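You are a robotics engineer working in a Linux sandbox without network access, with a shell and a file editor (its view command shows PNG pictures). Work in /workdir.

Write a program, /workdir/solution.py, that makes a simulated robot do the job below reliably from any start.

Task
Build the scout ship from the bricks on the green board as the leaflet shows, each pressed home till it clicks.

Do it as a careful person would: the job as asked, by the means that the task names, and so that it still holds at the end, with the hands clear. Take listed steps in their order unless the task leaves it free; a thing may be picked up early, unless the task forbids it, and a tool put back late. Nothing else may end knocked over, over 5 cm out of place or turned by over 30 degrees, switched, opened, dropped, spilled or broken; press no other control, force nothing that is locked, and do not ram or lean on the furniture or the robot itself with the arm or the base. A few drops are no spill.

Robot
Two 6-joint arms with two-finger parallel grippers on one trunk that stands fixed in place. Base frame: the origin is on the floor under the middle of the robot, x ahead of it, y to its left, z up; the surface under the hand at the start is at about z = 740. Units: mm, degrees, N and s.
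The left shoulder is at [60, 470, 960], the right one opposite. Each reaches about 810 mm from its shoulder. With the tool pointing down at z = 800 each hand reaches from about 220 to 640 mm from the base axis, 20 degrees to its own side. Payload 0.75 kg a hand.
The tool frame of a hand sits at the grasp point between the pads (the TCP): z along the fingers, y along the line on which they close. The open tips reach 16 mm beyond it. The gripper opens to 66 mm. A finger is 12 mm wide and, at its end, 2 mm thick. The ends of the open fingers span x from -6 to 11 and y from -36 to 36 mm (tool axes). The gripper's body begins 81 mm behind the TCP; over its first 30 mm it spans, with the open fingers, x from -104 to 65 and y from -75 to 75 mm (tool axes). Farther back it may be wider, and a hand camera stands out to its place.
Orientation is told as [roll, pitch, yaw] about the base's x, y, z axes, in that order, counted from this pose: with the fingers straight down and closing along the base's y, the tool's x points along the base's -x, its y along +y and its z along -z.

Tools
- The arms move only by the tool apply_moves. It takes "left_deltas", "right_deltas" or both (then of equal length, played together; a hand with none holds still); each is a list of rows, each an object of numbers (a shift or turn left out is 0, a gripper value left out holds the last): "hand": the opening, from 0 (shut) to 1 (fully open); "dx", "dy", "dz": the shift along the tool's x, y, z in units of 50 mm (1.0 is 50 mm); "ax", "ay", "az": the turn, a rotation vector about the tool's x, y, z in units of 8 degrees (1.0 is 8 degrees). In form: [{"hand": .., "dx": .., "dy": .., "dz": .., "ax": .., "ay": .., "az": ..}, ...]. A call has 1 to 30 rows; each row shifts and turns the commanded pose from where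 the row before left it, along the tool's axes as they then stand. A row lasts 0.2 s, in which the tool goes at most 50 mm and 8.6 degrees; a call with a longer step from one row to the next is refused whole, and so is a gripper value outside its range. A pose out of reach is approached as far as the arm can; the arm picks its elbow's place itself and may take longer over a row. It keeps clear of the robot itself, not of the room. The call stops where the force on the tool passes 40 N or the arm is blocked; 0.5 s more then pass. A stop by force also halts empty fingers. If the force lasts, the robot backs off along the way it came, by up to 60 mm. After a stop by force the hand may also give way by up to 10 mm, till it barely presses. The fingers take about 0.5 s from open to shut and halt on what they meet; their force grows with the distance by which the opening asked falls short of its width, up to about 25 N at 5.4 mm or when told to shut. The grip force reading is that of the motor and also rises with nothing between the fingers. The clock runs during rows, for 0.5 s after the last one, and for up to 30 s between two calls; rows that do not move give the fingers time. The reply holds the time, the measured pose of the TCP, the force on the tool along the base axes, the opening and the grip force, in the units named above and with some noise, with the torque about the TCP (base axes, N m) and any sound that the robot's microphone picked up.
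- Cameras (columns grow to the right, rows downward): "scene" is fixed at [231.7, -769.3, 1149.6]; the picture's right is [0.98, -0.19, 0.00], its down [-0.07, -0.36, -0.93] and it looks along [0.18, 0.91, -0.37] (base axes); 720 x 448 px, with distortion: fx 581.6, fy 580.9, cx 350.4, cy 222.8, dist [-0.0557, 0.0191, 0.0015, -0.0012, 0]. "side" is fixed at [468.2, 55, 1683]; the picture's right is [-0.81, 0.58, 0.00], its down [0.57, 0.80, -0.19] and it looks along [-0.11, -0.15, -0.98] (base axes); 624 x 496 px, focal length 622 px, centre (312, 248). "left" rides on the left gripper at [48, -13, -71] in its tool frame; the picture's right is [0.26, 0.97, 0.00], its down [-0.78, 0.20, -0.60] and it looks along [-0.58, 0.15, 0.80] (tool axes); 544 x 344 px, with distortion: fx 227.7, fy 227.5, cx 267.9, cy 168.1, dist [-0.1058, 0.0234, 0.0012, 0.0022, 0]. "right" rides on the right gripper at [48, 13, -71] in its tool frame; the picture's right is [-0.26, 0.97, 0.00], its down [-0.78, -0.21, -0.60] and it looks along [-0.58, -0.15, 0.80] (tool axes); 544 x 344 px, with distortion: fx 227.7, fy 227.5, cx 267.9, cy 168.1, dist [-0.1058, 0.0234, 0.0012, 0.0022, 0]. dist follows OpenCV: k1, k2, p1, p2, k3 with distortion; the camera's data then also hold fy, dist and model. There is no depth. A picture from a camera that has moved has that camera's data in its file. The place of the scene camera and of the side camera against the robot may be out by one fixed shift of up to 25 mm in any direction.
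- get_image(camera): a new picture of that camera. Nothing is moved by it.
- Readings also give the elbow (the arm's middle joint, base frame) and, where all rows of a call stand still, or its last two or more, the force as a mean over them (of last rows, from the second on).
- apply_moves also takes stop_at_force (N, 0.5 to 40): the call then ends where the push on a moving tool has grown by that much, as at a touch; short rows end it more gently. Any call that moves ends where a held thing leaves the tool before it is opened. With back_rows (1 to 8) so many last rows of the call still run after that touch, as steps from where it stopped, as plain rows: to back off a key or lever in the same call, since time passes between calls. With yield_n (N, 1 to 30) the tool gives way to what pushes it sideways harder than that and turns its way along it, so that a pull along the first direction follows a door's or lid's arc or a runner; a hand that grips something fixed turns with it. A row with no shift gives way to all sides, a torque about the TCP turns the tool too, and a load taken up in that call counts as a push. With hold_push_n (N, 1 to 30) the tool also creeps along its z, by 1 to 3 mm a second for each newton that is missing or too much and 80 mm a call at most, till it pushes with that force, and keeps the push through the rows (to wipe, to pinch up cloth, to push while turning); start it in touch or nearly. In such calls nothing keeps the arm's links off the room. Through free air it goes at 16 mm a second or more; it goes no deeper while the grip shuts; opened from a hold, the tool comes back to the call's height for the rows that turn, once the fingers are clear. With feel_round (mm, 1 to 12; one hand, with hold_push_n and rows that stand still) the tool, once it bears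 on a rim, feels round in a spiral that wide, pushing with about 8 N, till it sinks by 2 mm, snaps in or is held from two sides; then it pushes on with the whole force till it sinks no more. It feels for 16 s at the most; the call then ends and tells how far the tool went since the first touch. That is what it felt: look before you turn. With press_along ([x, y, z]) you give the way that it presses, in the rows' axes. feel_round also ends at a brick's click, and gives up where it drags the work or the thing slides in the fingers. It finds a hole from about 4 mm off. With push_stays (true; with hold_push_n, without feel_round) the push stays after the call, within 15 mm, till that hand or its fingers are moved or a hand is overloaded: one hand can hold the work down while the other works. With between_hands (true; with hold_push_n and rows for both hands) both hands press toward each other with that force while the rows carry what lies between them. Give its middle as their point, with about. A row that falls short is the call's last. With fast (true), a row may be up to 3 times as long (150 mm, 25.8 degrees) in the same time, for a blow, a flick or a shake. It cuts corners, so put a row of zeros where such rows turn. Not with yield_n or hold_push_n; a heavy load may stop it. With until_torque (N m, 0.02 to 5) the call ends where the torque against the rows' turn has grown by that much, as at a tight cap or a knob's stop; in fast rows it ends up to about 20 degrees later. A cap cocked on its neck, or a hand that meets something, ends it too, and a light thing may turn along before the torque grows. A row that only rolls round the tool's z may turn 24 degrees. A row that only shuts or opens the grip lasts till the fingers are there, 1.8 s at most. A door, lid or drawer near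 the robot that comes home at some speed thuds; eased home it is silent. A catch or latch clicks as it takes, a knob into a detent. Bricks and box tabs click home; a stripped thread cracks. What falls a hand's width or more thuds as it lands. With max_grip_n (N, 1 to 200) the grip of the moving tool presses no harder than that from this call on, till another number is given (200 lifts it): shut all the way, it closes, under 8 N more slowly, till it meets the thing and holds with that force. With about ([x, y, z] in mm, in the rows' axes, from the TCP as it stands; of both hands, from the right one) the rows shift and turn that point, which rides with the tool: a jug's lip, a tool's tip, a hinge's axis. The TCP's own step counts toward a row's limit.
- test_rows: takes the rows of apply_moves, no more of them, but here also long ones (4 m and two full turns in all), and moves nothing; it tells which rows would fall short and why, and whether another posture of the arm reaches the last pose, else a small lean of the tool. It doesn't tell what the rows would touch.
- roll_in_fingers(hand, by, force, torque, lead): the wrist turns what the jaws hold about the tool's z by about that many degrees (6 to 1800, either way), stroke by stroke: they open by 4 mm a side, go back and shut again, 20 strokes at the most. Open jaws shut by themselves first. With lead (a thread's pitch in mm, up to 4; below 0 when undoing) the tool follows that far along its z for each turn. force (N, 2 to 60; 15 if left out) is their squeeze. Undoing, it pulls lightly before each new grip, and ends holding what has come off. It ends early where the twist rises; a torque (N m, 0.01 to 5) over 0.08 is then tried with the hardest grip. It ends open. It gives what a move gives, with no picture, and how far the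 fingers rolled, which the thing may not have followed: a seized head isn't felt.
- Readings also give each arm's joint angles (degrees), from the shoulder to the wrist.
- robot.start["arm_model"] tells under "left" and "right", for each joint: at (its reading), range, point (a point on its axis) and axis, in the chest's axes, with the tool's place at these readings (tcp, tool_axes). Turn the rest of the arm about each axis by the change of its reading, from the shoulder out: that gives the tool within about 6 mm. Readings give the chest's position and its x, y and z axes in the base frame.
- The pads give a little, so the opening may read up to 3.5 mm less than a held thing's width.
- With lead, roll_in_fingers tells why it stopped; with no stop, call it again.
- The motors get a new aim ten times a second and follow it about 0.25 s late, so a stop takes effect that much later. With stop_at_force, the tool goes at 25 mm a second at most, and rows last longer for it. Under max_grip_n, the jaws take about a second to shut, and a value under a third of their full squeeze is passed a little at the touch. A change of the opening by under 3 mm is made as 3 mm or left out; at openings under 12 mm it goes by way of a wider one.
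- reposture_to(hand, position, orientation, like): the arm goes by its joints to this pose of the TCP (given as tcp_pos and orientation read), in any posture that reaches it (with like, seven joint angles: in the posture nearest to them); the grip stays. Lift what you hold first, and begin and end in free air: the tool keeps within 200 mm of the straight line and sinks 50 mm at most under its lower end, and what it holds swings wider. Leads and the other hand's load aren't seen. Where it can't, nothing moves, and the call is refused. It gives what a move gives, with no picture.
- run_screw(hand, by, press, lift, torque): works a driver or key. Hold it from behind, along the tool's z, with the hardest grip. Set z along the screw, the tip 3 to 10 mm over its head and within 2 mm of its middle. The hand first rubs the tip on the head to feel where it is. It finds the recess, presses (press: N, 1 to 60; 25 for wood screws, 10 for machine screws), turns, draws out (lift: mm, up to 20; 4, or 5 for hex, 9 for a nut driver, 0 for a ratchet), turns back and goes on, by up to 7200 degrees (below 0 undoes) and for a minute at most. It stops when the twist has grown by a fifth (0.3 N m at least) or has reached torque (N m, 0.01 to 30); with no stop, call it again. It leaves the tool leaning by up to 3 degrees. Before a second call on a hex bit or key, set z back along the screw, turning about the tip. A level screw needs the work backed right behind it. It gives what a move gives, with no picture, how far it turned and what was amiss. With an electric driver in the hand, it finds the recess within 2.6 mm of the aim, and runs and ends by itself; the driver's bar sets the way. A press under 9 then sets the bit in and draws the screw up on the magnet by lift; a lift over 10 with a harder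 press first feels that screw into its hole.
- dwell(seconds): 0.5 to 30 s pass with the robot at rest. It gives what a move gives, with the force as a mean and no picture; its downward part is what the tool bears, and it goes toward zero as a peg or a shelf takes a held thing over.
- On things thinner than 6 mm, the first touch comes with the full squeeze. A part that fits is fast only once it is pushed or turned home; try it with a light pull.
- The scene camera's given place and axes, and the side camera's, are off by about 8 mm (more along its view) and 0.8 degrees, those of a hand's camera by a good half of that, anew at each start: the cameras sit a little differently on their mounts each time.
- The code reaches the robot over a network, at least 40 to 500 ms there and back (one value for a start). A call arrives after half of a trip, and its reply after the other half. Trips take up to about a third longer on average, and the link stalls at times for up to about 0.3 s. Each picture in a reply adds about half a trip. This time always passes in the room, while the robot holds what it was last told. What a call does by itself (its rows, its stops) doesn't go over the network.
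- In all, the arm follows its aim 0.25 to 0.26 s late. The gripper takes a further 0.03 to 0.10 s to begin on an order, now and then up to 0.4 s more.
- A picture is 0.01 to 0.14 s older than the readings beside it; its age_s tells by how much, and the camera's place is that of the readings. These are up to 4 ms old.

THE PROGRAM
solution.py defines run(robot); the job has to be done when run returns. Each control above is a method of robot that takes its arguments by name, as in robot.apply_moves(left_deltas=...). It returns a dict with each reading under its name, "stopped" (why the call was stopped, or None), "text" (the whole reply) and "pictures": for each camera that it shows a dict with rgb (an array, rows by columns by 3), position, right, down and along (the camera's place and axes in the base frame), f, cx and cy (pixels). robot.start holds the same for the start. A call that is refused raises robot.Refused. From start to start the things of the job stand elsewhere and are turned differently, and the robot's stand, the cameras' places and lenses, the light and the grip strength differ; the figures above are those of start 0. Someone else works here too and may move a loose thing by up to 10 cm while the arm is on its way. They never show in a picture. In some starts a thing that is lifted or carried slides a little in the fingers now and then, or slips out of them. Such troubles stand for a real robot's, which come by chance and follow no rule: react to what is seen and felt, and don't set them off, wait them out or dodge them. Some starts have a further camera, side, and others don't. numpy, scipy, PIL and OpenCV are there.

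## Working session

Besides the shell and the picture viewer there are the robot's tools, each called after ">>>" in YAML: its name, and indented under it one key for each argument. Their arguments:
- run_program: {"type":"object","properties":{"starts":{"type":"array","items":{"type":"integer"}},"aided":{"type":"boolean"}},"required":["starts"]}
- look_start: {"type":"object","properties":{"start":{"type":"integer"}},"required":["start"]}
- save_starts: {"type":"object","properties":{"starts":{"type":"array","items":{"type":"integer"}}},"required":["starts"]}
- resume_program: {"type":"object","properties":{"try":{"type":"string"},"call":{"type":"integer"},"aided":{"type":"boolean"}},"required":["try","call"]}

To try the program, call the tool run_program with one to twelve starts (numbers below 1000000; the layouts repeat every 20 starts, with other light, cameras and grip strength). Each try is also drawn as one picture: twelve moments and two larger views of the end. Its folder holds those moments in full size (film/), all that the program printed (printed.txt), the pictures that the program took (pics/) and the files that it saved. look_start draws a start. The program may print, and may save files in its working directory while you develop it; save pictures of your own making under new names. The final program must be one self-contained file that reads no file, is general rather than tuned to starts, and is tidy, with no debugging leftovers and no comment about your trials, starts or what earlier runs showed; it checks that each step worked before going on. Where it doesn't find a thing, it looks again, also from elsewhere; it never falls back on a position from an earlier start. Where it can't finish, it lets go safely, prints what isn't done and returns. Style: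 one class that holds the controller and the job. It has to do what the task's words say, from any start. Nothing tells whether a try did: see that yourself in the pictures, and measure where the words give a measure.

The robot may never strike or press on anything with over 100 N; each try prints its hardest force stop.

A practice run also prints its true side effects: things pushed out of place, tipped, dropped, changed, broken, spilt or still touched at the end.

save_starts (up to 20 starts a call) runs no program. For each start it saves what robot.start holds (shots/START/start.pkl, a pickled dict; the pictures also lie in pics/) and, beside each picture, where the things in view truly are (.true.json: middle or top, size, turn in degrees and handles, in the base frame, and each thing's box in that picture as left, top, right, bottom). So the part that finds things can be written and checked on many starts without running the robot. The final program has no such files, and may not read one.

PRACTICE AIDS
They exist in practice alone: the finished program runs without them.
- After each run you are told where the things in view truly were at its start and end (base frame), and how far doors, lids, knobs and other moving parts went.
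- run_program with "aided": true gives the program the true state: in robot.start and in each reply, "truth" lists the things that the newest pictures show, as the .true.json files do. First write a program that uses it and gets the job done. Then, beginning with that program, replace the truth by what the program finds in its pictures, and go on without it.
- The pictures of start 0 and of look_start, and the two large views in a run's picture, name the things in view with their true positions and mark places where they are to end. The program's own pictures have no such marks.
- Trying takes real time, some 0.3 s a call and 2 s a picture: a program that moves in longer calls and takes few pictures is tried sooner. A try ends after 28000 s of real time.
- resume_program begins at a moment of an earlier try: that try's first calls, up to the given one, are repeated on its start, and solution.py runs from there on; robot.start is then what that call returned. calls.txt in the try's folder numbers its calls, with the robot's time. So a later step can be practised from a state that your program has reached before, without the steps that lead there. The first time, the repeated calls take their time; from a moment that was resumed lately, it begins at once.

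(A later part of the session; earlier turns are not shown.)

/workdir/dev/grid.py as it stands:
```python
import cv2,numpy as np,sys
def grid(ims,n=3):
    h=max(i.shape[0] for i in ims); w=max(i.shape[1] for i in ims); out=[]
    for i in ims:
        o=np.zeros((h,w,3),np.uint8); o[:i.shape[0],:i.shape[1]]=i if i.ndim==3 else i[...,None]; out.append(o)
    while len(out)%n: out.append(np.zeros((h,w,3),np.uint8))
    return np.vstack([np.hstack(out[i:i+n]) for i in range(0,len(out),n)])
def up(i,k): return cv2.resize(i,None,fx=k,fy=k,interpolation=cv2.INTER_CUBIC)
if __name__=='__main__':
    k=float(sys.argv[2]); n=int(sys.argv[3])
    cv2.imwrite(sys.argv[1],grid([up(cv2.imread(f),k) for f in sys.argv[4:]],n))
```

>>> run_program:
  starts: [81,82,120,121,122,123,124,125,126,127,128,129]

```text
start 81: the program ran to its end; ended at 674 s after 515 calls; force stops 0; side effects: none; picture: runs/048_start81/film.png
truly, at the start (base frame, mm): grey base plate middle [331.0, -110.0, 750.0], turned -89.0 degrees; white two-by-four brick middle [256.0, -66.0, 748.0], turned -87.0 degrees; yellow two-by-two brick middle [277.0, 87.0, 753.0], turned -19.0 degrees; orange two-by-two sloped brick middle [436.0, -183.0, 754.0], turned 158.0 degrees; blue two-by-two sloped brick middle [350.0, 140.0, 746.0], turned 96.0 degrees; blue two-by-two sloped brick middle [428.0, -78.0, 754.0], turned -95.0 degrees; white two-by-three brick middle [360.0, -6.0, 754.0], turned 146.0 degrees; black two-by-two sloped brick middle [335.0, -217.0, 754.0], turned 72.0 degrees; red two-by-two sloped brick middle [375.0, -181.0, 754.0], turned 141.0 degrees; purple two-by-two brick middle [306.0, 40.0, 754.0], turned -86.0 degrees; building board middle [380.0, -110.0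, 744.0], turned -90.0 degrees; scout ship leaflet middle [656.0, -58.0, 873.0], turned -79.0 degrees
truly, at the end (base frame, mm): grey base plate middle [332.0, -121.0, 750.0], turned -89.0 degrees; white two-by-four brick middle [332.0, -137.0, 757.0], turned -89.0 degrees; yellow two-by-two brick middle [332.0, -113.0, 757.0], turned 91.0 degrees; orange two-by-two sloped brick middle [331.0, -97.0, 757.0], turned 91.0 degrees; blue two-by-two sloped brick middle [348.0, -137.0, 757.0], turned 1.0 degrees; blue two-by-two sloped brick middle [316.0, -137.0, 757.0], turned -179.0 degrees; white two-by-three brick middle [332.0, -141.0, 766.0], turned -89.0 degrees; black two-by-two sloped brick middle [332.0, -121.0, 766.0], turned 91.0 degrees; red two-by-two sloped brick middle [332.0, -145.0, 776.0], turned 91.0 degrees; building board middle [380.0, -110.0, 744.0], turned -90.0 degrees; purple two-by-two brick middle [306.0, 40.0, 754.0], turned -86.0 degrees
The scout ship is built.

start 82: the program ran to its end; ended at 1035 s after 654 calls; force stops 1, the hardest at 42 N; side effects: none; picture: runs/048_start82/film.png
truly, at the start (base frame, mm): grey base plate middle [425.0, 24.0, 750.0], turned 160.0 degrees; white two-by-four brick middle [509.0, -129.0, 754.0], turned -116.0 degrees; yellow two-by-two brick middle [347.0, 171.0, 746.0], turned -168.0 degrees; orange two-by-two sloped brick middle [417.0, -52.0, 754.0], turned 127.0 degrees; blue two-by-two sloped brick middle [438.0, 262.0, 746.0], turned -82.0 degrees; blue two-by-two sloped brick middle [530.0, 55.0, 754.0], turned 64.0 degrees; white two-by-three brick middle [405.0, -116.0, 754.0], turned -88.0 degrees; black two-by-two sloped brick middle [468.0,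 104.0, 754.0], turned 90.0 degrees; red two-by-two sloped brick middle [535.0, -31.0, 754.0], turned 133.0 degrees; building board middle [480.0, -10.0, 744.0], turned -90.0 degrees; purple two-by-two brick middle [406.0, 140.0, 754.0], turned -86.0 degrees; scout ship leaflet middle [759.0, 8.0, 873.0], turned -85.0 degrees
truly, at the end (base frame, mm): grey base plate middle [424.0, 35.0, 750.0], turned 163.0 degrees; white two-by-four brick middle [409.0, 40.0, 757.0], turned 163.0 degrees; yellow two-by-two brick middle [432.0, 33.0, 757.0], turned -17.0 degrees; orange two-by-two sloped brick middle [447.0, 28.0, 757.0], turned -17.0 degrees; blue two-by-two sloped brick middle [404.0, 25.0, 757.0], turned -107.0 degrees; blue two-by-two sloped brick middle [413.0, 55.0, 757.0], turned 73.0 degrees; white two-by-three brick middle [405.0, 41.0, 766.0], turned 163.0 degrees; black two-by-two sloped brick middle [424.0, 35.0, 766.0], turned -17.0 degrees; red two-by-two sloped brick middle [401.0, 42.0, 776.0], turned -17.0 degrees; purple two-by-two brick middle [406.0, 140.0, 754.0], turned -86.0 degrees
The scout ship is built.

start 120: the program ran to its end; ended at 504 s after 415 calls; force stops 1, the hardest at 40 N; side effects: none; picture: runs/048_start120/film.png
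truly, at the start (base frame, mm): grey base plate middle [361.0, -111.0, 750.0], turned 82.0 degrees; white two-by-four brick middle [393.0, -221.0, 754.0], turned 28.0 degrees; yellow two-by-two brick middle [310.0, 10.0, 748.0], turned 104.0 degrees; orange two-by-two sloped brick middle [352.0, -30.0, 754.0], turned -170.0 degrees; blue two-by-two sloped brick middle [415.0, 157.0, 746.0], turned 103.0 degrees; blue two-by-two sloped brick middle [389.0, -29.0, 754.0], turned 103.0 degrees; white two-by-three brick middle [400.0, 8.0, 754.0], turned -159.0 degrees; black two-by-two sloped brick middle [445.0, -225.0, 754.0], turned 122.0 degrees; red two-by-two sloped brick middle [467.0, -61.0, 754.0], turned 83.0 degrees; building board middle [430.0, -110.0, 744.0], turned -90.0 degrees; purple two-by-two brick middle [356.0, 40.0, 754.0], turned -86.0 degrees; scout ship leaflet middle [708.0, -94.0, 873.0], turned -92.0 degrees
truly, at the end (base frame, mm): grey base plate middle [359.0, -115.0, 750.0], turned 82.0 degrees; white two-by-four brick middle [357.0, -131.0, 757.0], turned 82.0 degrees; yellow two-by-two brick middle [360.0, -107.0, 757.0], turned 82.0 degrees; orange two-by-two sloped brick middle [362.0, -91.0, 757.0], turned 82.0 degrees; blue two-by-two sloped brick middle [372.0, -133.0, 757.0], turned -8.0 degrees; blue two-by-two sloped brick middle [341.0, -129.0, 757.0], turned 172.0 degrees; white two-by-three brick middle [356.0, -135.0, 766.0], turned 82.0 degrees; black two-by-two sloped brick middle [359.0, -115.0, 766.0], turned 82.0 degrees; red two-by-two sloped brick middle [355.0, -139.0, 776.0], turned 82.0 degrees; building board middle [430.0, -110.0, 744.0], turned -90.0 degrees; purple two-by-two brick middle [356.0,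 40.0, 754.0], turned -86.0 degrees
The scout ship is built.

start 121: the program ran to its end; ended at 544 s after 432 calls; force stops 0; side effects: none; picture: runs/048_start121/film.png
truly, at the start (base frame, mm): grey base plate middle [331.0, -110.0, 750.0], turned -89.0 degrees; white two-by-four brick middle [256.0, -66.0, 748.0], turned -87.0 degrees; yellow two-by-two brick middle [277.0, 87.0, 753.0], turned -19.0 degrees; orange two-by-two sloped brick middle [436.0, -183.0, 754.0], turned 158.0 degrees; blue two-by-two sloped brick middle [350.0, 140.0, 746.0], turned 96.0 degrees; blue two-by-two sloped brick middle [428.0, -78.0, 754.0], turned -95.0 degrees; white two-by-three brick middle [360.0, -6.0, 754.0], turned 146.0 degrees; black two-by-two sloped brick middle [335.0, -217.0, 754.0], turned 72.0 degrees; red two-by-two sloped brick middle [375.0, -181.0, 754.0], turned 141.0 degrees; building board middle [380.0, -110.0, 744.0], turned -90.0 degrees; purple two-by-two brick middle [306.0, 40.0, 754.0], turned -86.0 degrees; scout ship leaflet middle [656.0, -58.0, 873.0], turned -79.0 degrees
truly, at the end (base frame, mm): grey base plate middle [330.0, -117.0, 750.0], turned -92.0 degrees; white two-by-four brick middle [329.0, -133.0, 757.0], turned -92.0 degrees; yellow two-by-two brick middle [330.0, -109.0, 757.0], turned -2.0 degrees; orange two-by-two sloped brick middle [330.0, -93.0, 757.0], turned 88.0 degrees; blue two-by-two sloped brick middle [345.0, -134.0, 757.0], turned -2.0 degrees; blue two-by-two sloped brick middle [313.0, -133.0, 757.0], turned 178.0 degrees; white two-by-three brick middle [329.0, -137.0, 766.0], turned -92.0 degrees; black two-by-two sloped brick middle [330.0, -117.0, 766.0],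 turned 88.0 degrees; red two-by-two sloped brick middle [329.0, -141.0, 776.0], turned 88.0 degrees; building board middle [380.0, -110.0, 744.0], turned -90.0 degrees; purple two-by-two brick middle [306.0, 40.0, 754.0], turned -86.0 degrees
The scout ship is built.

start 122: the program ran to its end; ended at 1550 s after 1009 calls; force stops 15, the hardest at 50 N; side effects: none; picture: runs/048_start122/film.png
truly, at the start (base frame, mm): grey base plate middle [425.0, 24.0, 750.0], turned 160.0 degrees; white two-by-four brick middle [509.0, -129.0, 754.0], turned -116.0 degrees; yellow two-by-two brick middle [347.0, 171.0, 746.0], turned -168.0 degrees; orange two-by-two sloped brick middle [417.0, -52.0, 754.0], turned 127.0 degrees; blue two-by-two sloped brick middle [438.0, 262.0, 746.0], turned -82.0 degrees; blue two-by-two sloped brick middle [530.0, 55.0, 754.0], turned 64.0 degrees; white two-by-three brick middle [405.0, -116.0, 754.0], turned -88.0 degrees; black two-by-two sloped brick middle [468.0, 104.0, 754.0], turned 90.0 degrees; red two-by-two sloped brick middle [535.0, -31.0, 754.0], turned 133.0 degrees; building board middle [480.0, -10.0, 744.0], turned -90.0 degrees; purple two-by-two brick middle [406.0, 140.0, 754.0], turned -86.0 degrees; scout ship leaflet middle [759.0, 8.0, 873.0], turned -85.0 degrees
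truly, at the end (base frame, mm): grey base plate middle [451.0, 26.0, 750.0], turned 164.0 degrees; white two-by-four brick middle [436.0, 31.0, 757.0], turned 164.0 degrees; yellow two-by-two brick middle [459.0, 24.0, 757.0], turned -106.0 degrees; orange two-by-two sloped brick middle [482.0, 18.0, 757.0], turned -16.0 degrees; blue two-by-two sloped brick middle [438.0, 262.0, 746.0], turned -82.0 degrees; blue two-by-two sloped brick middle [530.0, 55.0, 754.0], turned 64.0 degrees; white two-by-three brick middle [404.0, -116.0, 754.0], turned -88.0 degrees; black two-by-two sloped brick middle [468.0, 104.0, 754.0], turned 90.0 degrees; red two-by-two sloped brick middle [535.0, -31.0, 754.0], turned 133.0 degrees; purple two-by-two brick middle [406.0, 141.0, 754.0], turned -86.0 degrees
orange brick: the fingers didn't close squarely on the orange brick
orange brick: no hand reaches the orange brick's seat
orange brick: no hand reaches the orange brick's seat
orange brick: no hand reaches the orange brick's seat
orange brick: it can't be gripped where it lies
orange brick: it sticks to its seat but doesn't click
orange brick: the orange brick sticks to the plate
orange brick: the orange brick sticks to the plate
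orange brick: it can't be gripped where it lies
orange brick: the orange brick sticks to the plate
orange brick: the orange brick sticks to the plate
orange brick: it can't be gripped where it lies
orange brick: the orange brick sticks to the plate
the orange brick could not be built in
Not done: these bricks are not built in: orange, blue, blue, white, black, red.

start 123: the program ran to its end; ended at 1029 s after 790 calls; force stops 7, the hardest at 46 N; side effects: none; picture: runs/048_start123/film.png
truly, at the start (base frame, mm): grey base plate middle [431.0, -10.0, 750.0], turned -89.0 degrees; white two-by-four brick middle [458.0, -117.0, 754.0], turned -91.0 degrees; yellow two-by-two brick middle [476.0, 173.0, 754.0], turned -170.0 degrees; orange two-by-two sloped brick middle [509.0, -9.0, 754.0], turned 88.0 degrees; blue two-by-two sloped brick middle [577.0, 124.0, 754.0], turned 55.0 degrees; blue two-by-two sloped brick middle [515.0, -42.0, 754.0], turned -132.0 degrees; white two-by-three brick middle [368.0, -68.0, 751.0], turned 3.0 degrees; black two-by-two sloped brick middle [394.0, 85.0, 754.0], turned -128.0 degrees; red two-by-two sloped brick middle [457.0, 66.0, 754.0], turned -37.0 degrees; purple two-by-two brick middle [406.0, 140.0, 754.0], turned -86.0 degrees; building board middle [480.0, -10.0, 744.0], turned -90.0 degrees
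truly, at the end (base frame, mm): grey base plate middle [429.0, -16.0, 750.0], turned -88.0 degrees; white two-by-four brick middle [429.0, -32.0, 757.0], turned -88.0 degrees; yellow two-by-two brick middle [428.0, -8.0, 757.0], turned -88.0 degrees; orange two-by-two sloped brick middle [428.0, 8.0, 757.0], turned 92.0 degrees; blue two-by-two sloped brick middle [445.0, -31.0, 757.0], turned 2.0 degrees; blue two-by-two sloped brick middle [413.0, -32.0, 757.0], turned -178.0 degrees; white two-by-three brick middle [429.0, -36.0, 766.0], turned 92.0 degrees; black two-by-two sloped brick middle [429.0, -16.0, 766.0], turned 92.0 degrees; red two-by-two sloped brick middle [430.0, -40.0, 776.0], turned 92.0 degrees; purple two-by-two brick middle [406.0, 140.0, 754.0], turned -86.0 degrees
white brick: the fingers didn't close squarely on the white brick
The scout ship is built.

start 124: the program ran to its end; ended at 812 s after 587 calls; force stops 0; side effects: none; picture: runs/048_start124/film.png
truly, at the start (base frame, mm): grey base plate middle [332.0, -123.0, 750.0], turned -88.0 degrees; white two-by-four brick middle [257.0, -106.0, 748.0], turned 83.0 degrees; yellow two-by-two brick middle [346.0, 133.0, 746.0], turned 146.0 degrees; orange two-by-two sloped brick middle [363.0, -38.0, 754.0], turned -56.0 degrees; blue two-by-two sloped brick middle [296.0, 100.0, 746.0], turned 74.0 degrees; blue two-by-two sloped brick middle [428.0, -196.0, 754.0], turned 31.0 degrees; white two-by-three brick middle [261.0, -153.0, 749.0], turned 109.0 degrees; black two-by-two sloped brick middle [279.0, -50.0, 754.0], turned -36.0 degrees; red two-by-two sloped brick middle [324.0, -55.0, 754.0], turned 3.0 degrees; building board middle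 [381.0, -123.0, 744.0], turned -90.0 degrees; scout ship leaflet middle [634.0, -158.0, 873.0], turned -83.0 degrees; purple two-by-two brick middle [306.0, 27.0, 754.0], turned -86.0 degrees
truly, at the end (base frame, mm): grey base plate middle [331.0, -127.0, 750.0], turned -89.0 degrees; white two-by-four brick middle [331.0, -143.0, 757.0], turned 91.0 degrees; yellow two-by-two brick middle [331.0, -119.0, 757.0], turned 1.0 degrees; orange two-by-two sloped brick middle [330.0, -103.0, 757.0], turned 91.0 degrees; blue two-by-two sloped brick middle [347.0, -143.0, 757.0], turned 0.0 degrees; blue two-by-two sloped brick middle [315.0, -143.0, 757.0], turned -179.0 degrees; white two-by-three brick middle [331.0, -147.0, 766.0], turned 91.0 degrees; black two-by-two sloped brick middle [331.0, -127.0, 766.0], turned 91.0 degrees; red two-by-two sloped brick middle [331.0, -151.0, 776.0], turned 91.0 degrees; building board middle [382.0, -123.0, 744.0], turned -90.0 degrees; scout ship leaflet middle [634.0, -158.0, 873.0], turned -83.0 degrees
The scout ship is built.

start 125: the program ran to its end; ended at 850 s after 674 calls; force stops 3, the hardest at 42 N; side effects: none; picture: runs/048_start125/film.png
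truly, at the start (base frame, mm): grey base plate middle [381.0, 40.0, 750.0], turned -89.0 degrees; white two-by-four brick middle [445.0, -78.0, 754.0], turned 59.0 degrees; yellow two-by-two brick middle [280.0, 163.0, 746.0], turned -129.0 degrees; orange two-by-two sloped brick middle [490.0, 46.0, 754.0], turned -144.0 degrees; blue two-by-two sloped brick middle [449.0, 231.0, 754.0], turned -35.0 degrees; blue two-by-two sloped brick middle [408.0, 122.0, 754.0], turned 105.0 degrees; white two-by-three brick middle [308.0, 75.0, 749.0], turned 127.0 degrees; black two-by-two sloped brick middle [459.0, 145.0, 754.0], turned 95.0 degrees; red two-by-two sloped brick middle [446.0, 16.0, 754.0], turned -49.0 degrees; building board middle [430.0, 40.0, 744.0], turned -90.0 degrees; purple two-by-two brick middle [356.0, 190.0, 754.0], turned -86.0 degrees; scout ship leaflet middle [686.0, 138.0, 873.0], turned -81.0 degrees
truly, at the end (base frame, mm): grey base plate middle [376.0, 33.0, 750.0], turned -87.0 degrees; white two-by-four brick middle [377.0, 17.0, 757.0], turned 93.0 degrees; yellow two-by-two brick middle [376.0, 41.0, 757.0], turned 3.0 degrees; orange two-by-two sloped brick middle [375.0, 57.0, 757.0], turned 93.0 degrees; blue two-by-two sloped brick middle [393.0, 18.0, 757.0], turned 3.0 degrees; blue two-by-two sloped brick middle [361.0, 16.0, 757.0], turned -177.0 degrees; white two-by-three brick middle [377.0, 13.0, 766.0], turned -87.0 degrees; black two-by-two sloped brick middle [376.0, 33.0, 766.0], turned 93.0 degrees; red two-by-two sloped brick middle [377.0, 9.0, 776.0], turned 93.0 degrees; purple two-by-two brick middle [356.0, 190.0, 754.0], turned -86.0 degrees
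orange brick: the fingers didn't close squarely on the orange brick
The scout ship is built.

start 126: the program ran to its end; ended at 857 s after 543 calls; force stops 0; side effects: none; picture: runs/048_start126/film.png
truly, at the start (base frame, mm): grey base plate middle [381.0, -60.0, 750.0], turned -89.0 degrees; white two-by-four brick middle [344.0, -130.0, 754.0], turned 118.0 degrees; yellow two-by-two brick middle [338.0, 172.0, 746.0], turned -28.0 degrees; orange two-by-two sloped brick middle [389.0, 13.0, 754.0], turned 39.0 degrees; blue two-by-two sloped brick middle [423.0, 149.0, 749.0], turned 115.0 degrees; blue two-by-two sloped brick middle [479.0, -93.0, 754.0], turned 77.0 degrees; white two-by-three brick middle [319.0, -82.0, 752.0], turned -150.0 degrees; black two-by-two sloped brick middle [414.0, 48.0, 754.0], turned -38.0 degrees; red two-by-two sloped brick middle [472.0, -132.0, 754.0], turned 28.0 degrees; building board middle [430.0, -60.0, 744.0], turned -90.0 degrees; purple two-by-two brick middle [356.0, 91.0, 754.0], turned -86.0 degrees; scout ship leaflet middle [698.0, -124.0, 873.0], turned -96.0 degrees
truly, at the end (base frame, mm): grey base plate middle [383.0, -70.0, 750.0], turned -91.0 degrees; white two-by-four brick middle [383.0, -86.0, 757.0], turned 89.0 degrees; yellow two-by-two brick middle [383.0, -62.0, 757.0], turned -1.0 degrees; orange two-by-two sloped brick middle [384.0, -46.0, 757.0], turned 89.0 degrees; blue two-by-two sloped brick middle [399.0, -86.0, 757.0], turned -1.0 degrees; blue two-by-two sloped brick middle [367.0, -86.0, 757.0], turned 179.0 degrees; white two-by-three brick middle [383.0, -90.0, 766.0], turned 89.0 degrees; black two-by-two sloped brick middle [383.0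, -70.0, 767.0], turned 89.0 degrees; red two-by-two sloped brick middle [383.0, -94.0, 776.0], turned 89.0 degrees; purple two-by-two brick middle [356.0, 90.0, 754.0], turned -86.0 degrees
The scout ship is built.

start 127: the program ran to its end; ended at 638 s after 546 calls; force stops 0; side effects: none; picture: runs/048_start127/film.png
truly, at the start (base frame, mm): grey base plate middle [331.0, -110.0, 750.0], turned -89.0 degrees; white two-by-four brick middle [384.0, -221.0, 754.0], turned 171.0 degrees; yellow two-by-two brick middle [366.0, 133.0, 746.0], turned 92.0 degrees; orange two-by-two sloped brick middle [397.0, -123.0, 754.0], turned -13.0 degrees; blue two-by-two sloped brick middle [428.0, 165.0, 746.0], turned -166.0 degrees; blue two-by-two sloped brick middle [372.0, -38.0, 754.0], turned -158.0 degrees; white two-by-three brick middle [269.0, -3.0, 752.0], turned 66.0 degrees; black two-by-two sloped brick middle [267.0, -65.0, 751.0], turned -127.0 degrees; red two-by-two sloped brick middle [440.0, -173.0, 754.0], turned 22.0 degrees; purple two-by-two brick middle [306.0, 40.0, 754.0], turned -86.0 degrees; building board middle [380.0, -110.0, 744.0], turned -90.0 degrees; scout ship leaflet middle [636.0, -217.0, 873.0], turned -82.0 degrees
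truly, at the end (base frame, mm): grey base plate middle [331.0, -115.0, 750.0], turned -84.0 degrees; white two-by-four brick middle [332.0, -131.0, 757.0], turned 96.0 degrees; yellow two-by-two brick middle [330.0, -107.0, 757.0], turned -84.0 degrees; orange two-by-two sloped brick middle [328.0, -91.0, 757.0], turned 96.0 degrees; blue two-by-two sloped brick middle [348.0, -129.0, 757.0], turned 6.0 degrees; blue two-by-two sloped brick middle [316.0, -133.0, 757.0], turned -174.0 degrees; white two-by-three brick middle [333.0, -135.0, 766.0], turned -84.0 degrees; black two-by-two sloped brick middle [331.0, -115.0, 766.0], turned 96.0 degrees; red two-by-two sloped brick middle [333.0, -139.0, 776.0], turned 96.0 degrees; building board middle [380.0, -110.0, 744.0], turned -90.0 degrees; scout ship leaflet middle [636.0, -217.0, 873.0], turned -82.0 degrees; purple two-by-two brick middle [306.0, 40.0, 754.0], turned -86.0 degrees
The scout ship is built.

start 128: the program ran to its end; ended at 586 s after 396 calls; force stops 0; side effects: none; picture: runs/048_start128/film.png
truly, at the start (base frame, mm): grey base plate middle [331.0, -110.0, 750.0], turned -89.0 degrees; white two-by-four brick middle [393.0, -227.0, 754.0], turned -95.0 degrees; yellow two-by-two brick middle [406.0, 95.0, 750.0], turned 138.0 degrees; orange two-by-two sloped brick middle [441.0, -50.0, 754.0], turned 55.0 degrees; blue two-by-two sloped brick middle [302.0, 160.0, 746.0], turned 72.0 degrees; blue two-by-two sloped brick middle [383.0, -46.0, 754.0], turned -32.0 degrees; white two-by-three brick middle [411.0, -6.0, 754.0], turned -84.0 degrees; black two-by-two sloped brick middle [258.0, -59.0, 748.0], turned 97.0 degrees; red two-by-two sloped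 brick middle [413.0, -188.0, 754.0], turned 179.0 degrees; building board middle [380.0, -110.0, 744.0], turned -90.0 degrees; purple two-by-two brick middle [306.0, 40.0, 754.0], turned -86.0 degrees; scout ship leaflet middle [638.0, -115.0, 873.0], turned -87.0 degrees
truly, at the end (base frame, mm): grey base plate middle [337.0, -187.0, 750.0], turned -160.0 degrees; white two-by-four brick middle [352.0, -182.0, 757.0], turned -160.0 degrees; yellow two-by-two brick middle [406.0, 96.0, 750.0], turned 138.0 degrees; orange two-by-two sloped brick middle [441.0, -50.0, 754.0], turned 55.0 degrees; blue two-by-two sloped brick middle [302.0, 160.0, 746.0], turned 72.0 degrees; blue two-by-two sloped brick middle [383.0, -46.0, 754.0], turned -32.0 degrees; white two-by-three brick middle [411.0, -6.0, 754.0], turned -84.0 degrees; black two-by-two sloped brick middle [258.0, -59.0, 748.0], turned 97.0 degrees; red two-by-two sloped brick middle [413.0, -188.0, 754.0], turned 179.0 degrees; building board middle [380.0, -110.0, 744.0], turned -90.0 degrees; purple two-by-two brick middle [306.0, 41.0, 754.0], turned -86.0 degrees
white brick: the fingers didn't close squarely on the white brick
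white brick: the white brick isn't where it was
white brick: the white brick can't be built in as it sits in the fingers
white brick: the white brick can't be built in as it sits in the fingers
white brick: the fingers didn't close squarely on the white brick
white brick: the white brick can't be built in as it sits in the fingers
white brick: the white brick can't be built in as it sits in the fingers
the white brick could not be built in
Not done: these bricks are not built in: white, yellow, orange, blue, blue, white, black, red.

start 129: the program ran to its end; ended at 743 s after 623 calls; force stops 2, the hardest at 45 N; side effects: none; picture: runs/048_start129/film.png
truly, at the start (base frame, mm): grey base plate middle [416.0, 116.0, 750.0], turned 161.0 degrees; white two-by-four brick middle [458.0, -17.0, 754.0], turned -91.0 degrees; yellow two-by-two brick middle [473.0, 215.0, 754.0], turned 149.0 degrees; orange two-by-two sloped brick middle [515.0, 5.0, 754.0], turned 125.0 degrees; blue two-by-two sloped brick middle [507.0, 262.0, 754.0], turned 12.0 degrees; blue two-by-two sloped brick middle [453.0, 47.0, 754.0], turned -122.0 degrees; white two-by-three brick middle [405.0, -16.0, 754.0], turned -88.0 degrees; black two-by-two sloped brick middle [509.0, 195.0, 754.0], turned 95.0 degrees; red two-by-two sloped brick middle [493.0, 47.0, 754.0], turned 147.0 degrees; purple two-by-two brick middle [406.0, 241.0, 754.0], turned -86.0 degrees; building board middle [480.0, 90.0, 744.0], turned -90.0 degrees; scout ship leaflet middle [753.0, 64.0, 873.0], turned -91.0 degrees
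truly, at the end (base frame, mm): grey base plate middle [415.0, 115.0, 750.0], turned 163.0 degrees; white two-by-four brick middle [399.0, 120.0, 757.0], turned 163.0 degrees; yellow two-by-two brick middle [422.0, 113.0, 757.0], turned -107.0 degrees; orange two-by-two sloped brick middle [437.0, 108.0, 757.0], turned -17.0 degrees; blue two-by-two sloped brick middle [394.0, 105.0, 757.0], turned -107.0 degrees; blue two-by-two sloped brick middle [404.0, 135.0, 757.0], turned 72.0 degrees; white two-by-three brick middle [396.0, 121.0, 766.0], turned 163.0 degrees; black two-by-two sloped brick middle [415.0, 115.0, 766.0], turned -17.0 degrees; red two-by-two sloped brick middle [392.0, 122.0, 776.0], turned -17.0 degrees; purple two-by-two brick middle [406.0, 240.0, 754.0], turned -86.0 degrees; building board middle [480.0, 89.0, 744.0], turned -90.0 degrees
The scout ship is built.
```

```bash
cd /workdir; awk '/===== orange/{f=1} f' runs/048_start122/o.txt | grep -v "^      t=\|SNAP\|^  held\|fingers" | cut -c1-150 | head -150
```

```text
===== orange [24.  0.  0.] t=304
  view 47 t=312 r {'b': (120, 120), 'p': (75, 75)} [484.65  -9.25 -89.83 427.91  25.45 -20.93] 9
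  view 48 t=315 r {'b': (88, 91), 'p': (71, 74)} [484.77  -9.16 -89.82 428.02  25.77 -20.97] 9
  fit orange [422.02 -50.74 752.98] (96, True, 0, 126, 'slope', 999)
TAKE t=315 orange right cost 20 open 30 tooltilt 0 q [ 49.  54.  59.  -1.  68. 105.] want [ -6.05   0.   -18.7    0.03   0.   180.  ]
  view 49 t=324 r {'b': (43, 43), 'p': (40, 40)} [484.79  -9.09 -89.82 428.    26.11 -20.94] 9
    close goal z 750.86
  view 50 t=333 r {'b': (37, 37), 'p': (39, 39)} [484.85  -9.07 -89.82 427.96  26.15 -20.95] 8
  grip 50 32 [-0.22  0.02  0.08] 14.8
  lifted True
SET_DOWN t=333
  view 51 t=336 r {'b': (26, 31), 'p': (46, 46)} [484.86  -9.06 -89.8  428.05  26.12 -20.98] 8
  grip 51 33 [-0.05  0.02 -0.09] 14.8
LET_GO t=340
  view 52 t=350 l {'b': (108, 108), 'p': (22, 23)} [484.69  -9.05 -89.8  428.13  26.28 -21.07] 10
  view 53 t=354 l {'b': (117, 117), 'p': (111, 113)} [484.5   -9.17 -89.77 428.29  26.25 -21.  ] 9
  fit orange [318.78  -1.46 744.91] (12, True, 0, 180, 'slope', 999)
  view 54 t=360 l {'b': (28, 29), 'p': (46, 47)} [484.59  -9.19 -89.77 428.08  26.19 -20.93] 8
  fit orange [318.15  -1.88 745.24] (56, True, 0, -179, 'slope', 999)
TAKE t=360 orange left cost 16 open 30 tooltilt 8 q [-60.  55.  59.  -4.  70. -55.] want [  -3.03    0.    -21.08   12.56   -0.   -179.56]
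  view 55 t=368 l {'b': (11, 11), 'p': (103, 105)} [484.53  -9.24 -89.77 428.01  26.03 -20.91] 8
    close goal z 745.55
  view 56 t=378 l {'b': (7, 7), 'p': (67, 69)} [484.5   -9.24 -89.76 427.88  26.04 -20.89] 7
  grip 56 34 [-0.15  0.36 -0.04] 14.8
  lifted True
HOVER t=378
  view 57 t=386 l {'b': (29, 31), 'p': (65, 68)} [484.55  -9.27 -89.75 428.44  25.96 -20.88] 7
      seen [ 1.24 -1.13 30.54 -0.03 -0.21  0.28]
  grip 57 33 [-0.15  0.3  -0.22] 14.8
  view 58 t=388 l {'b': (19, 21), 'p': (63, 65)} [484.56  -9.27 -89.75 428.17  26.31 -20.92] 8
      seen [ 1.52 -1.47 14.5  -0.03  0.01  0.21]
  grip 58 33 [-0.13  0.32 -0.22] 14.8
LAND t=390
  landed [ 2.38 -0.06  1.7 ] inhand [-0.    0.09] [-2.8, 4.0, 3.6]
  slid t=401 [-0.6  0. ] [ 0.84 -0.15  1.74] [5.0, -1.1, 9.4]
  pushed t=410 2.16 [ 0.65 -0.52 -0.54 -0.01 -0.23 -0.05] clicks 2
LET_GO t=410
PRESS t=413
  view 59 t=413 l {'b': (27, 30), 'p': (68, 70)} [484.58  -9.27 -89.76 428.09  26.31 -20.87] 9
      seen [-3.01 -0.54 16.28]
  showing 59 1.0
    t=427 ['stopped in row 3 (left hand): the force on the tool passed its limit at 41 N (the readings are from after the stop); the commanded pose is
  pushed t=427 inf [ 2.26 -1.52  2.59] clicks 2
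  view 60 t=430 l {'b': (39, 40), 'p': (70, 73)} [484.6   -9.28 -89.76 427.96  26.45 -20.89] 9
      seen [ 2.23 -2.68 40.19]
  showing 60 1.0
  pushed t=445 0.17 [-0.19  1.75  2.17] clicks 2
  view 61 t=447 l {'b': (36, 36), 'p': (74, 74)} [484.62  -9.29 -89.76 428.15  26.3  -20.88] 9
      seen [-3.74  1.41 27.12]
  showing 61 0.98
    t=462 ['stopped in row 3 (left hand): the force on the tool passed its limit at 41 N (the readings are from after the stop); the commanded pose is
  pushed t=462 inf [ 0.97 -3.28  2.1 ] clicks 2
  view 62 t=464 l {'b': (33, 41), 'p': (72, 72)} [484.64  -9.29 -89.75 428.73  25.49 -20.92] 9
      seen [ 1.83 -5.23 38.31]
  showing 62 1.0
  pushed t=479 0.39 [ 0.67 -1.7   1.23] clicks 2
  view 63 t=481 l {'b': (33, 33), 'p': (72, 72)} [484.63  -9.25 -89.75 427.84  26.51 -20.89] 9
      seen [-1.26 -3.68 24.85]
  showing 63 1.0
  pushed t=495 0.4 None clicks 2
  view 64 t=498 l {'b': (75, 78), 'p': (85, 88)} [484.62  -9.2  -89.75 427.69  26.21 -20.74] 9
      seen None
    close goal z 758.14
RECOVER t=550
  view 65 t=556 l {'b': (22, 31), 'p': (105, 105)} [485.05  -9.72 -89.78 429.25  25.56 -21.08] 9
  view 66 t=559 l {'b': (93, 93)} [484.88  -9.67 -89.79 429.32  25.6  -21.04] 11
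  fit orange [451.58  16.31 752.  ] None
  view 67 t=563 l {'b': (83, 83)} [484.95  -9.65 -89.79 429.34  25.6  -21.05] 10
  view 68 t=567 l {'b': (95, 95)} [484.94  -9.62 -89.78 429.32  25.6  -21.04] 10
  fit orange [466.67   8.85 752.85] (45, True, 0, -18, 'slope', 999)
  fit yellow [455.54  13.83 752.  ] None
  view 69 t=573 l {'b': (88, 88)} [484.99  -9.64 -89.79 429.35  25.6  -21.05] 10
  view 70 t=577 l {'b': (85, 85)} [484.98  -9.63 -89.79 429.35  25.59 -21.05] 10
  fit yellow [454.    22.73 757.48] (34, True, 0, 73, '2x2', 999)
PRINT orange brick: no hand reaches the orange brick's seat
RECOVER t=577
  view 71 t=584 l {'b': (96, 96)} [485.06  -9.6  -89.8  429.39  25.6  -21.05] 10
  view 72 t=588 l {'b': (96, 96)} [485.04  -9.56 -89.8  429.38  25.62 -21.05] 10
  fit yellow [456.59  22.66 752.9 ] (7, True, 0, 71, '2x2', 999)
  view 73 t=596 l {'b': (59, 59), 'p': (62, 124)} [484.96  -9.42 -89.79 429.17  28.07 -18.79] 11
  fit yellow [454.73  20.48 757.7 ] (12, True, 0, 72, '2x2', 999)
  view 74 t=600 l {'b': (95, 95), 'p': (54, 83)} [484.94  -9.34 -89.79 429.45  28.26 -18.42] 11
  fit yellow [453.83  21.29 757.55] (14, True, 0, 75, '2x2', 999)
  fit white [479.42  15.25 752.  ] None
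PRINT orange brick: no hand reaches the orange brick's seat
RECOVER t=600
  view 75 t=610 l {'b': (99, 99), 'p': (61, 121)} [484.98  -9.38 -89.82 429.09  28.61 -17.8 ] 11
  view 76 t=614 l {'b': (98, 98), 'p': (66, 136)} [485.08  -9.44 -89.83 429.08  28.75 -17.43] 11
  fit yellow [454.51  21.04 756.09] (15, False, 7, 165, '2x2', 999)
  view 77 t=622 l {'b': (63, 63), 'p': (71, 125)} [485.09  -9.42 -89.82 429.01  28.95 -17.29] 11
  fit yellow [454.49  21.07 757.33] (29, True, 0, -16, '2x2', 999)
  fit white [479.42  15.25 752.  ] None
PRINT orange brick: no hand reaches the orange brick's seat
RECOVER t=622
TIP t=628 [466.67   8.85 752.85] ('left', 'white', -3, 34)
  view 78 t=635 l {'b': (88, 88), 'p': (75, 82)} [484.9   -9.48 -89.83 446.92  23.77 -17.43] 11
      seen None
    close goal z 757.52
LET_GO t=670
LOCATE_PLATE t=672
  view 79 t=679 r {'b': (141, 141)} [484.9   -9.45 -89.82 446.92  23.78 -17.42] 8
  view 80 t=682 r {'b': (123, 123)} [484.89  -9.4  -89.83 446.91  23.8  -17.42] 8
  view 81 t=684 r {'b': (98, 98), 'p': (124, 124)} [484.89  -9.42 -89.84 446.78  24.23 -17.22] 9
      seen None
  showing 81 1.0
PRINT orange brick: it can't be gripped where it lies
RECOVER t=684
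  view 82 t=695 l {'b': (89, 89), 'p': (126, 126)} [485.    -9.49 -89.84 446.88  24.14 -17.21] 9
  view 83 t=700 l {'b': (104, 104), 'p': (91, 91)} [484.99  -9.47 -89.84 446.85  24.11 -17.22] 10
  fit orange [469.81  17.05 757.77] (43, True, 0, -17, 'slope', 999)
TAKE t=700 orange left cost 24 open 30 tooltilt 15 q [-53.  56.  56.  14.  56. 143.] want [  -2.28    0.    -21.39   23.49   -0.   -178.46]
  view 84 t=704 l {'b': (22, 22), 'p': (71, 71)} [485.01  -9.47 -89.84 446.92  24.12 -17.18] 10
    close goal z 758.76
  view 85 t=714 l {'b': (23, 23), 'p': (63, 63)} [484.97  -9.51 -89.83 447.41  24.44 -16.98] 10
  grip 85 33 [-0.22  0.99  0.39] 14.8
  lifted True
HOVER t=714
  view 86 t=716 l {'p': (61, 61)} [484.98  -9.5  -89.83 446.77  24.72 -16.88] 10
      seen [ 0.54  1.14 28.54  0.01  0.42 -0.  ]
  grip 86 33 [-0.26  0.91  0.56] 14.8
  view 87 t=718 l {'b': (18, 18), 'p': (58, 58)} [484.93  -9.51 -89.83 447.94  24.95 -16.82] 10
      seen [ 1.91  0.04 13.24  0.06  0.26  0.15]
  grip 87 33 [-0.08  0.71  0.39] 14.8
LAND t=720
  landed [ 4.27 -1.48  1.7 ] inhand [0.21 0.21] [0.6, -1.0, 6.5]
  slid t=725 [-0.8  0.7] [-0.59  0.48  1.63] [2.9, -3.2, 4.8]
  pushed t=737 3.61 [-3.32  1.56 -1.94  0.11  0.05 -0.08] clicks 2
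LET_GO t=737
PRESS t=739
  view 88 t=739 l {'b': (23, 23), 'p': (68, 68)} [484.88  -9.51 -89.83 446.16  26.2  -16.84] 11
      seen [-2.64 -1.58 18.29]
  showing 88 1.0
  pushed t=756 0.8 [1.29 0.57 3.34] clicks 2
  view 89 t=757 l {'b': (23, 23), 'p': (67, 67)} [484.88  -9.52 -89.83 446.25  26.52 -16.75] 11
      seen [-3.66  0.41 27.69]
  showing 89 0.98
  pushed t=772 0.68 [1.75 0.79 3.25] clicks 2
  view 90 t=774 l {'b': (24, 24), 'p': (68, 68)} [484.9   -9.52 -89.83 446.55  26.5  -16.8 ] 11
      seen [-3.32  0.31 27.35]
  showing 90 0.98
  pushed t=787 0.27 [ 1.17 -3.64  3.49] clicks 2
  view 91 t=790 l {'b': (30, 30), 'p': (77, 77)} [484.85  -9.55 -89.83 446.07  26.28 -16.78] 11
      seen [-5.74 -4.19 27.15]
    close goal z 758.69
  view 92 t=816 l {'b': (14, 22), 'p': (28, 63)} [484.78  -9.58 -89.81 445.42  26.43 -16.69] 13
  grip 92 30 [5.81 0.42 0.01] 15.0
  lifted False
LET_GO t=821
PRESS t=823
  view 93 t=823 l {'b': (25, 25), 'p': (70, 70)} [484.83  -9.57 -89.82 447.52  27.36 -16.03] 8
```

```bash
cd /workdir; awk '/view 64 /{f=1} /view 65 /{f=0} f' runs/048_start122/o.txt | cut -c1-170; awk '/LAND t=390/{f=1} /view 60 /{f=0} f' runs/048_start122/o.txt | cut -c1-150; grep -n "" runs/048_start122/calls.txt | awk -F'[ :]+' '1' | sed -n '1,3p'; python3 dev/ov.py 048_start122 58 59 60 62 63 64 65 66 68
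```

```text
  view 64 t=498 l {'b': (75, 78), 'p': (85, 88)} [484.62  -9.2  -89.75 427.69  26.21 -20.74] 9
      seen None
    close goal z 758.14
      t=545 [ 9.55 -4.24 18.97] [-2.2, 3.7, 0.9] 25.0
    fingers 0 0.0 z 800.99
    fingers 0 0.0 z 801.5
    fingers 30 30.0 z 801.68
PRINT orange brick: the fingers didn't close squarely on the orange brick
RECOVER t=550
LAND t=390
      t=391 [ 2.29 -0.06  1.45 -0.22 -0.23 -0.1 ] [-2.8, 4.0, 3.6] 14.8
  landed [ 2.38 -0.06  1.7 ] inhand [-0.    0.09] [-2.8, 4.0, 3.6]
      t=392 [ 3.45 -0.29  1.64 -0.33 -0.71  0.12] [1.7, -1.4, 9.4] 14.8
      t=393 [ 2.95 -0.23  1.61 -0.22 -0.62  0.13] [1.8, 0.3, 6.1] 14.8
      t=394 [ 2.95 -0.09  1.61 -0.22 -0.7   0.34] [3.4, -3.8, 6.4] 14.8
      t=395 [ 2.84 -0.1   1.6  -0.12 -0.71  0.25] [4.1, -4.4, 6.4] 14.8
      t=396 [ 2.88 -0.07  1.6  -0.12 -0.8   0.36] [5.4, -3.8, 8.5] 14.8
      t=397 [ 2.18  0.1   1.87 -0.02 -0.62  0.16] [1.7, -0.1, 7.1] 14.8
      t=398 [ 1.96  0.12  1.87 -0.02 -0.62  0.16] [4.0, -0.8, 7.0] 14.8
      t=398 [ 1.87  0.08  1.87 -0.02 -0.62  0.17] [5.0, -4.4, 8.6] 14.8
      t=399 [ 1.77  0.05  1.87 -0.02 -0.62  0.17] [4.0, -2.4, 8.8] 14.8
      t=400 [ 1.68  0.01  1.87 -0.02 -0.62  0.17] [5.4, -3.9, 8.3] 14.8
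      t=401 [ 0.84 -0.15  1.74  0.09 -0.51  0.28] [5.0, -1.1, 9.4] 14.8
  slid t=401 [-0.6  0. ] [ 0.84 -0.15  1.74] [5.0, -1.1, 9.4]
      t=402 [ 0.85 -0.28  1.64  0.08 -0.42  0.07] [-3.5, 4.8, 15.8] 14.8
      t=404 [ 0.89 -0.28  1.55  0.08 -0.53 -0.02] [0.3, -1.6, 22.7] 14.8
      t=405 [ 0.93 -0.23  1.58 -0.11 -0.42  0.04] [-2.4, 3.8, 23.4] 14.8
      t=406 [ 0.79 -0.39  0.68 -0.11 -0.42  0.05] [-0.3, 0.6, 24.4] 14.8
      t=408 [ 0.65 -0.31  0.28 -0.11 -0.42  0.15] [3.2, -2.8, 25.4] 14.8
      t=409 [ 0.63 -0.24 -0.42 -0.11 -0.43 -0.04] [-1.4, 0.7, 29.5] 14.8
      t=410 [ 0.65 -0.52 -0.54 -0.01 -0.23 -0.05] [-2.0, 1.4, 4.8] 14.8
  pushed t=410 2.16 [ 0.65 -0.52 -0.54 -0.01 -0.23 -0.05] clicks 2
LET_GO t=410
    fingers 25 24.8 z 756.62
      t=413 [-3.04 -0.53 16.1 ] [3.6, -4.7, -2.2] 24.8
PRESS t=413
  view 59 t=413 l {'b': (27, 30), 'p': (68, 70)} [484.58  -9.27 -89.76 428.09  26.31 -20.87] 9
      seen [-3.01 -0.54 16.28]
  showing 59 1.0
    fingers 6 5.2 z 779.14
      t=416 [-2.25  0.08  6.35] [-2.6, 3.3, 0.6] 5.2
      t=417 [-0.68  0.11  5.6 ] [-2.0, 3.8, 1.0] 5.2
      t=418 [ 1.49 -1.27  2.78] [-1.1, 1.2, 2.0] 5.5
      t=419 [ 2.11 -1.39  2.51] [-3.3, 4.6, 14.8] 5.5
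      t=421 [ 2.12 -1.24  2.58] [-2.4, 3.2, 18.9] 5.5
      t=422 [ 2.12 -1.24  2.48] [0.6, -3.0, 25.9] 5.5
      t=423 [ 2.13 -1.27  2.49] [-1.7, 0.7, 28.3] 5.5
      t=425 [ 2.09 -1.16  2.49] [1.1, -2.3, 30.5] 5.5
      t=426 [ 2.09 -1.16  2.49] [-0.8, 0.5, 33.6] 5.5
    t=427 ['stopped in row 3 (left hand): the force on the tool passed its limit at 41 N (the readings are from after the stop); the commanded pose is
      t=427 [ 2.26 -1.52  2.59] [-0.5, -1.4, 5.3] 5.5
  pushed t=427 inf [ 2.26 -1.52  2.59] clicks 2
1:1 0.9 s reposture_to
2:2 1.8 s reposture_to
3:3 4.3 s apply_moves
```

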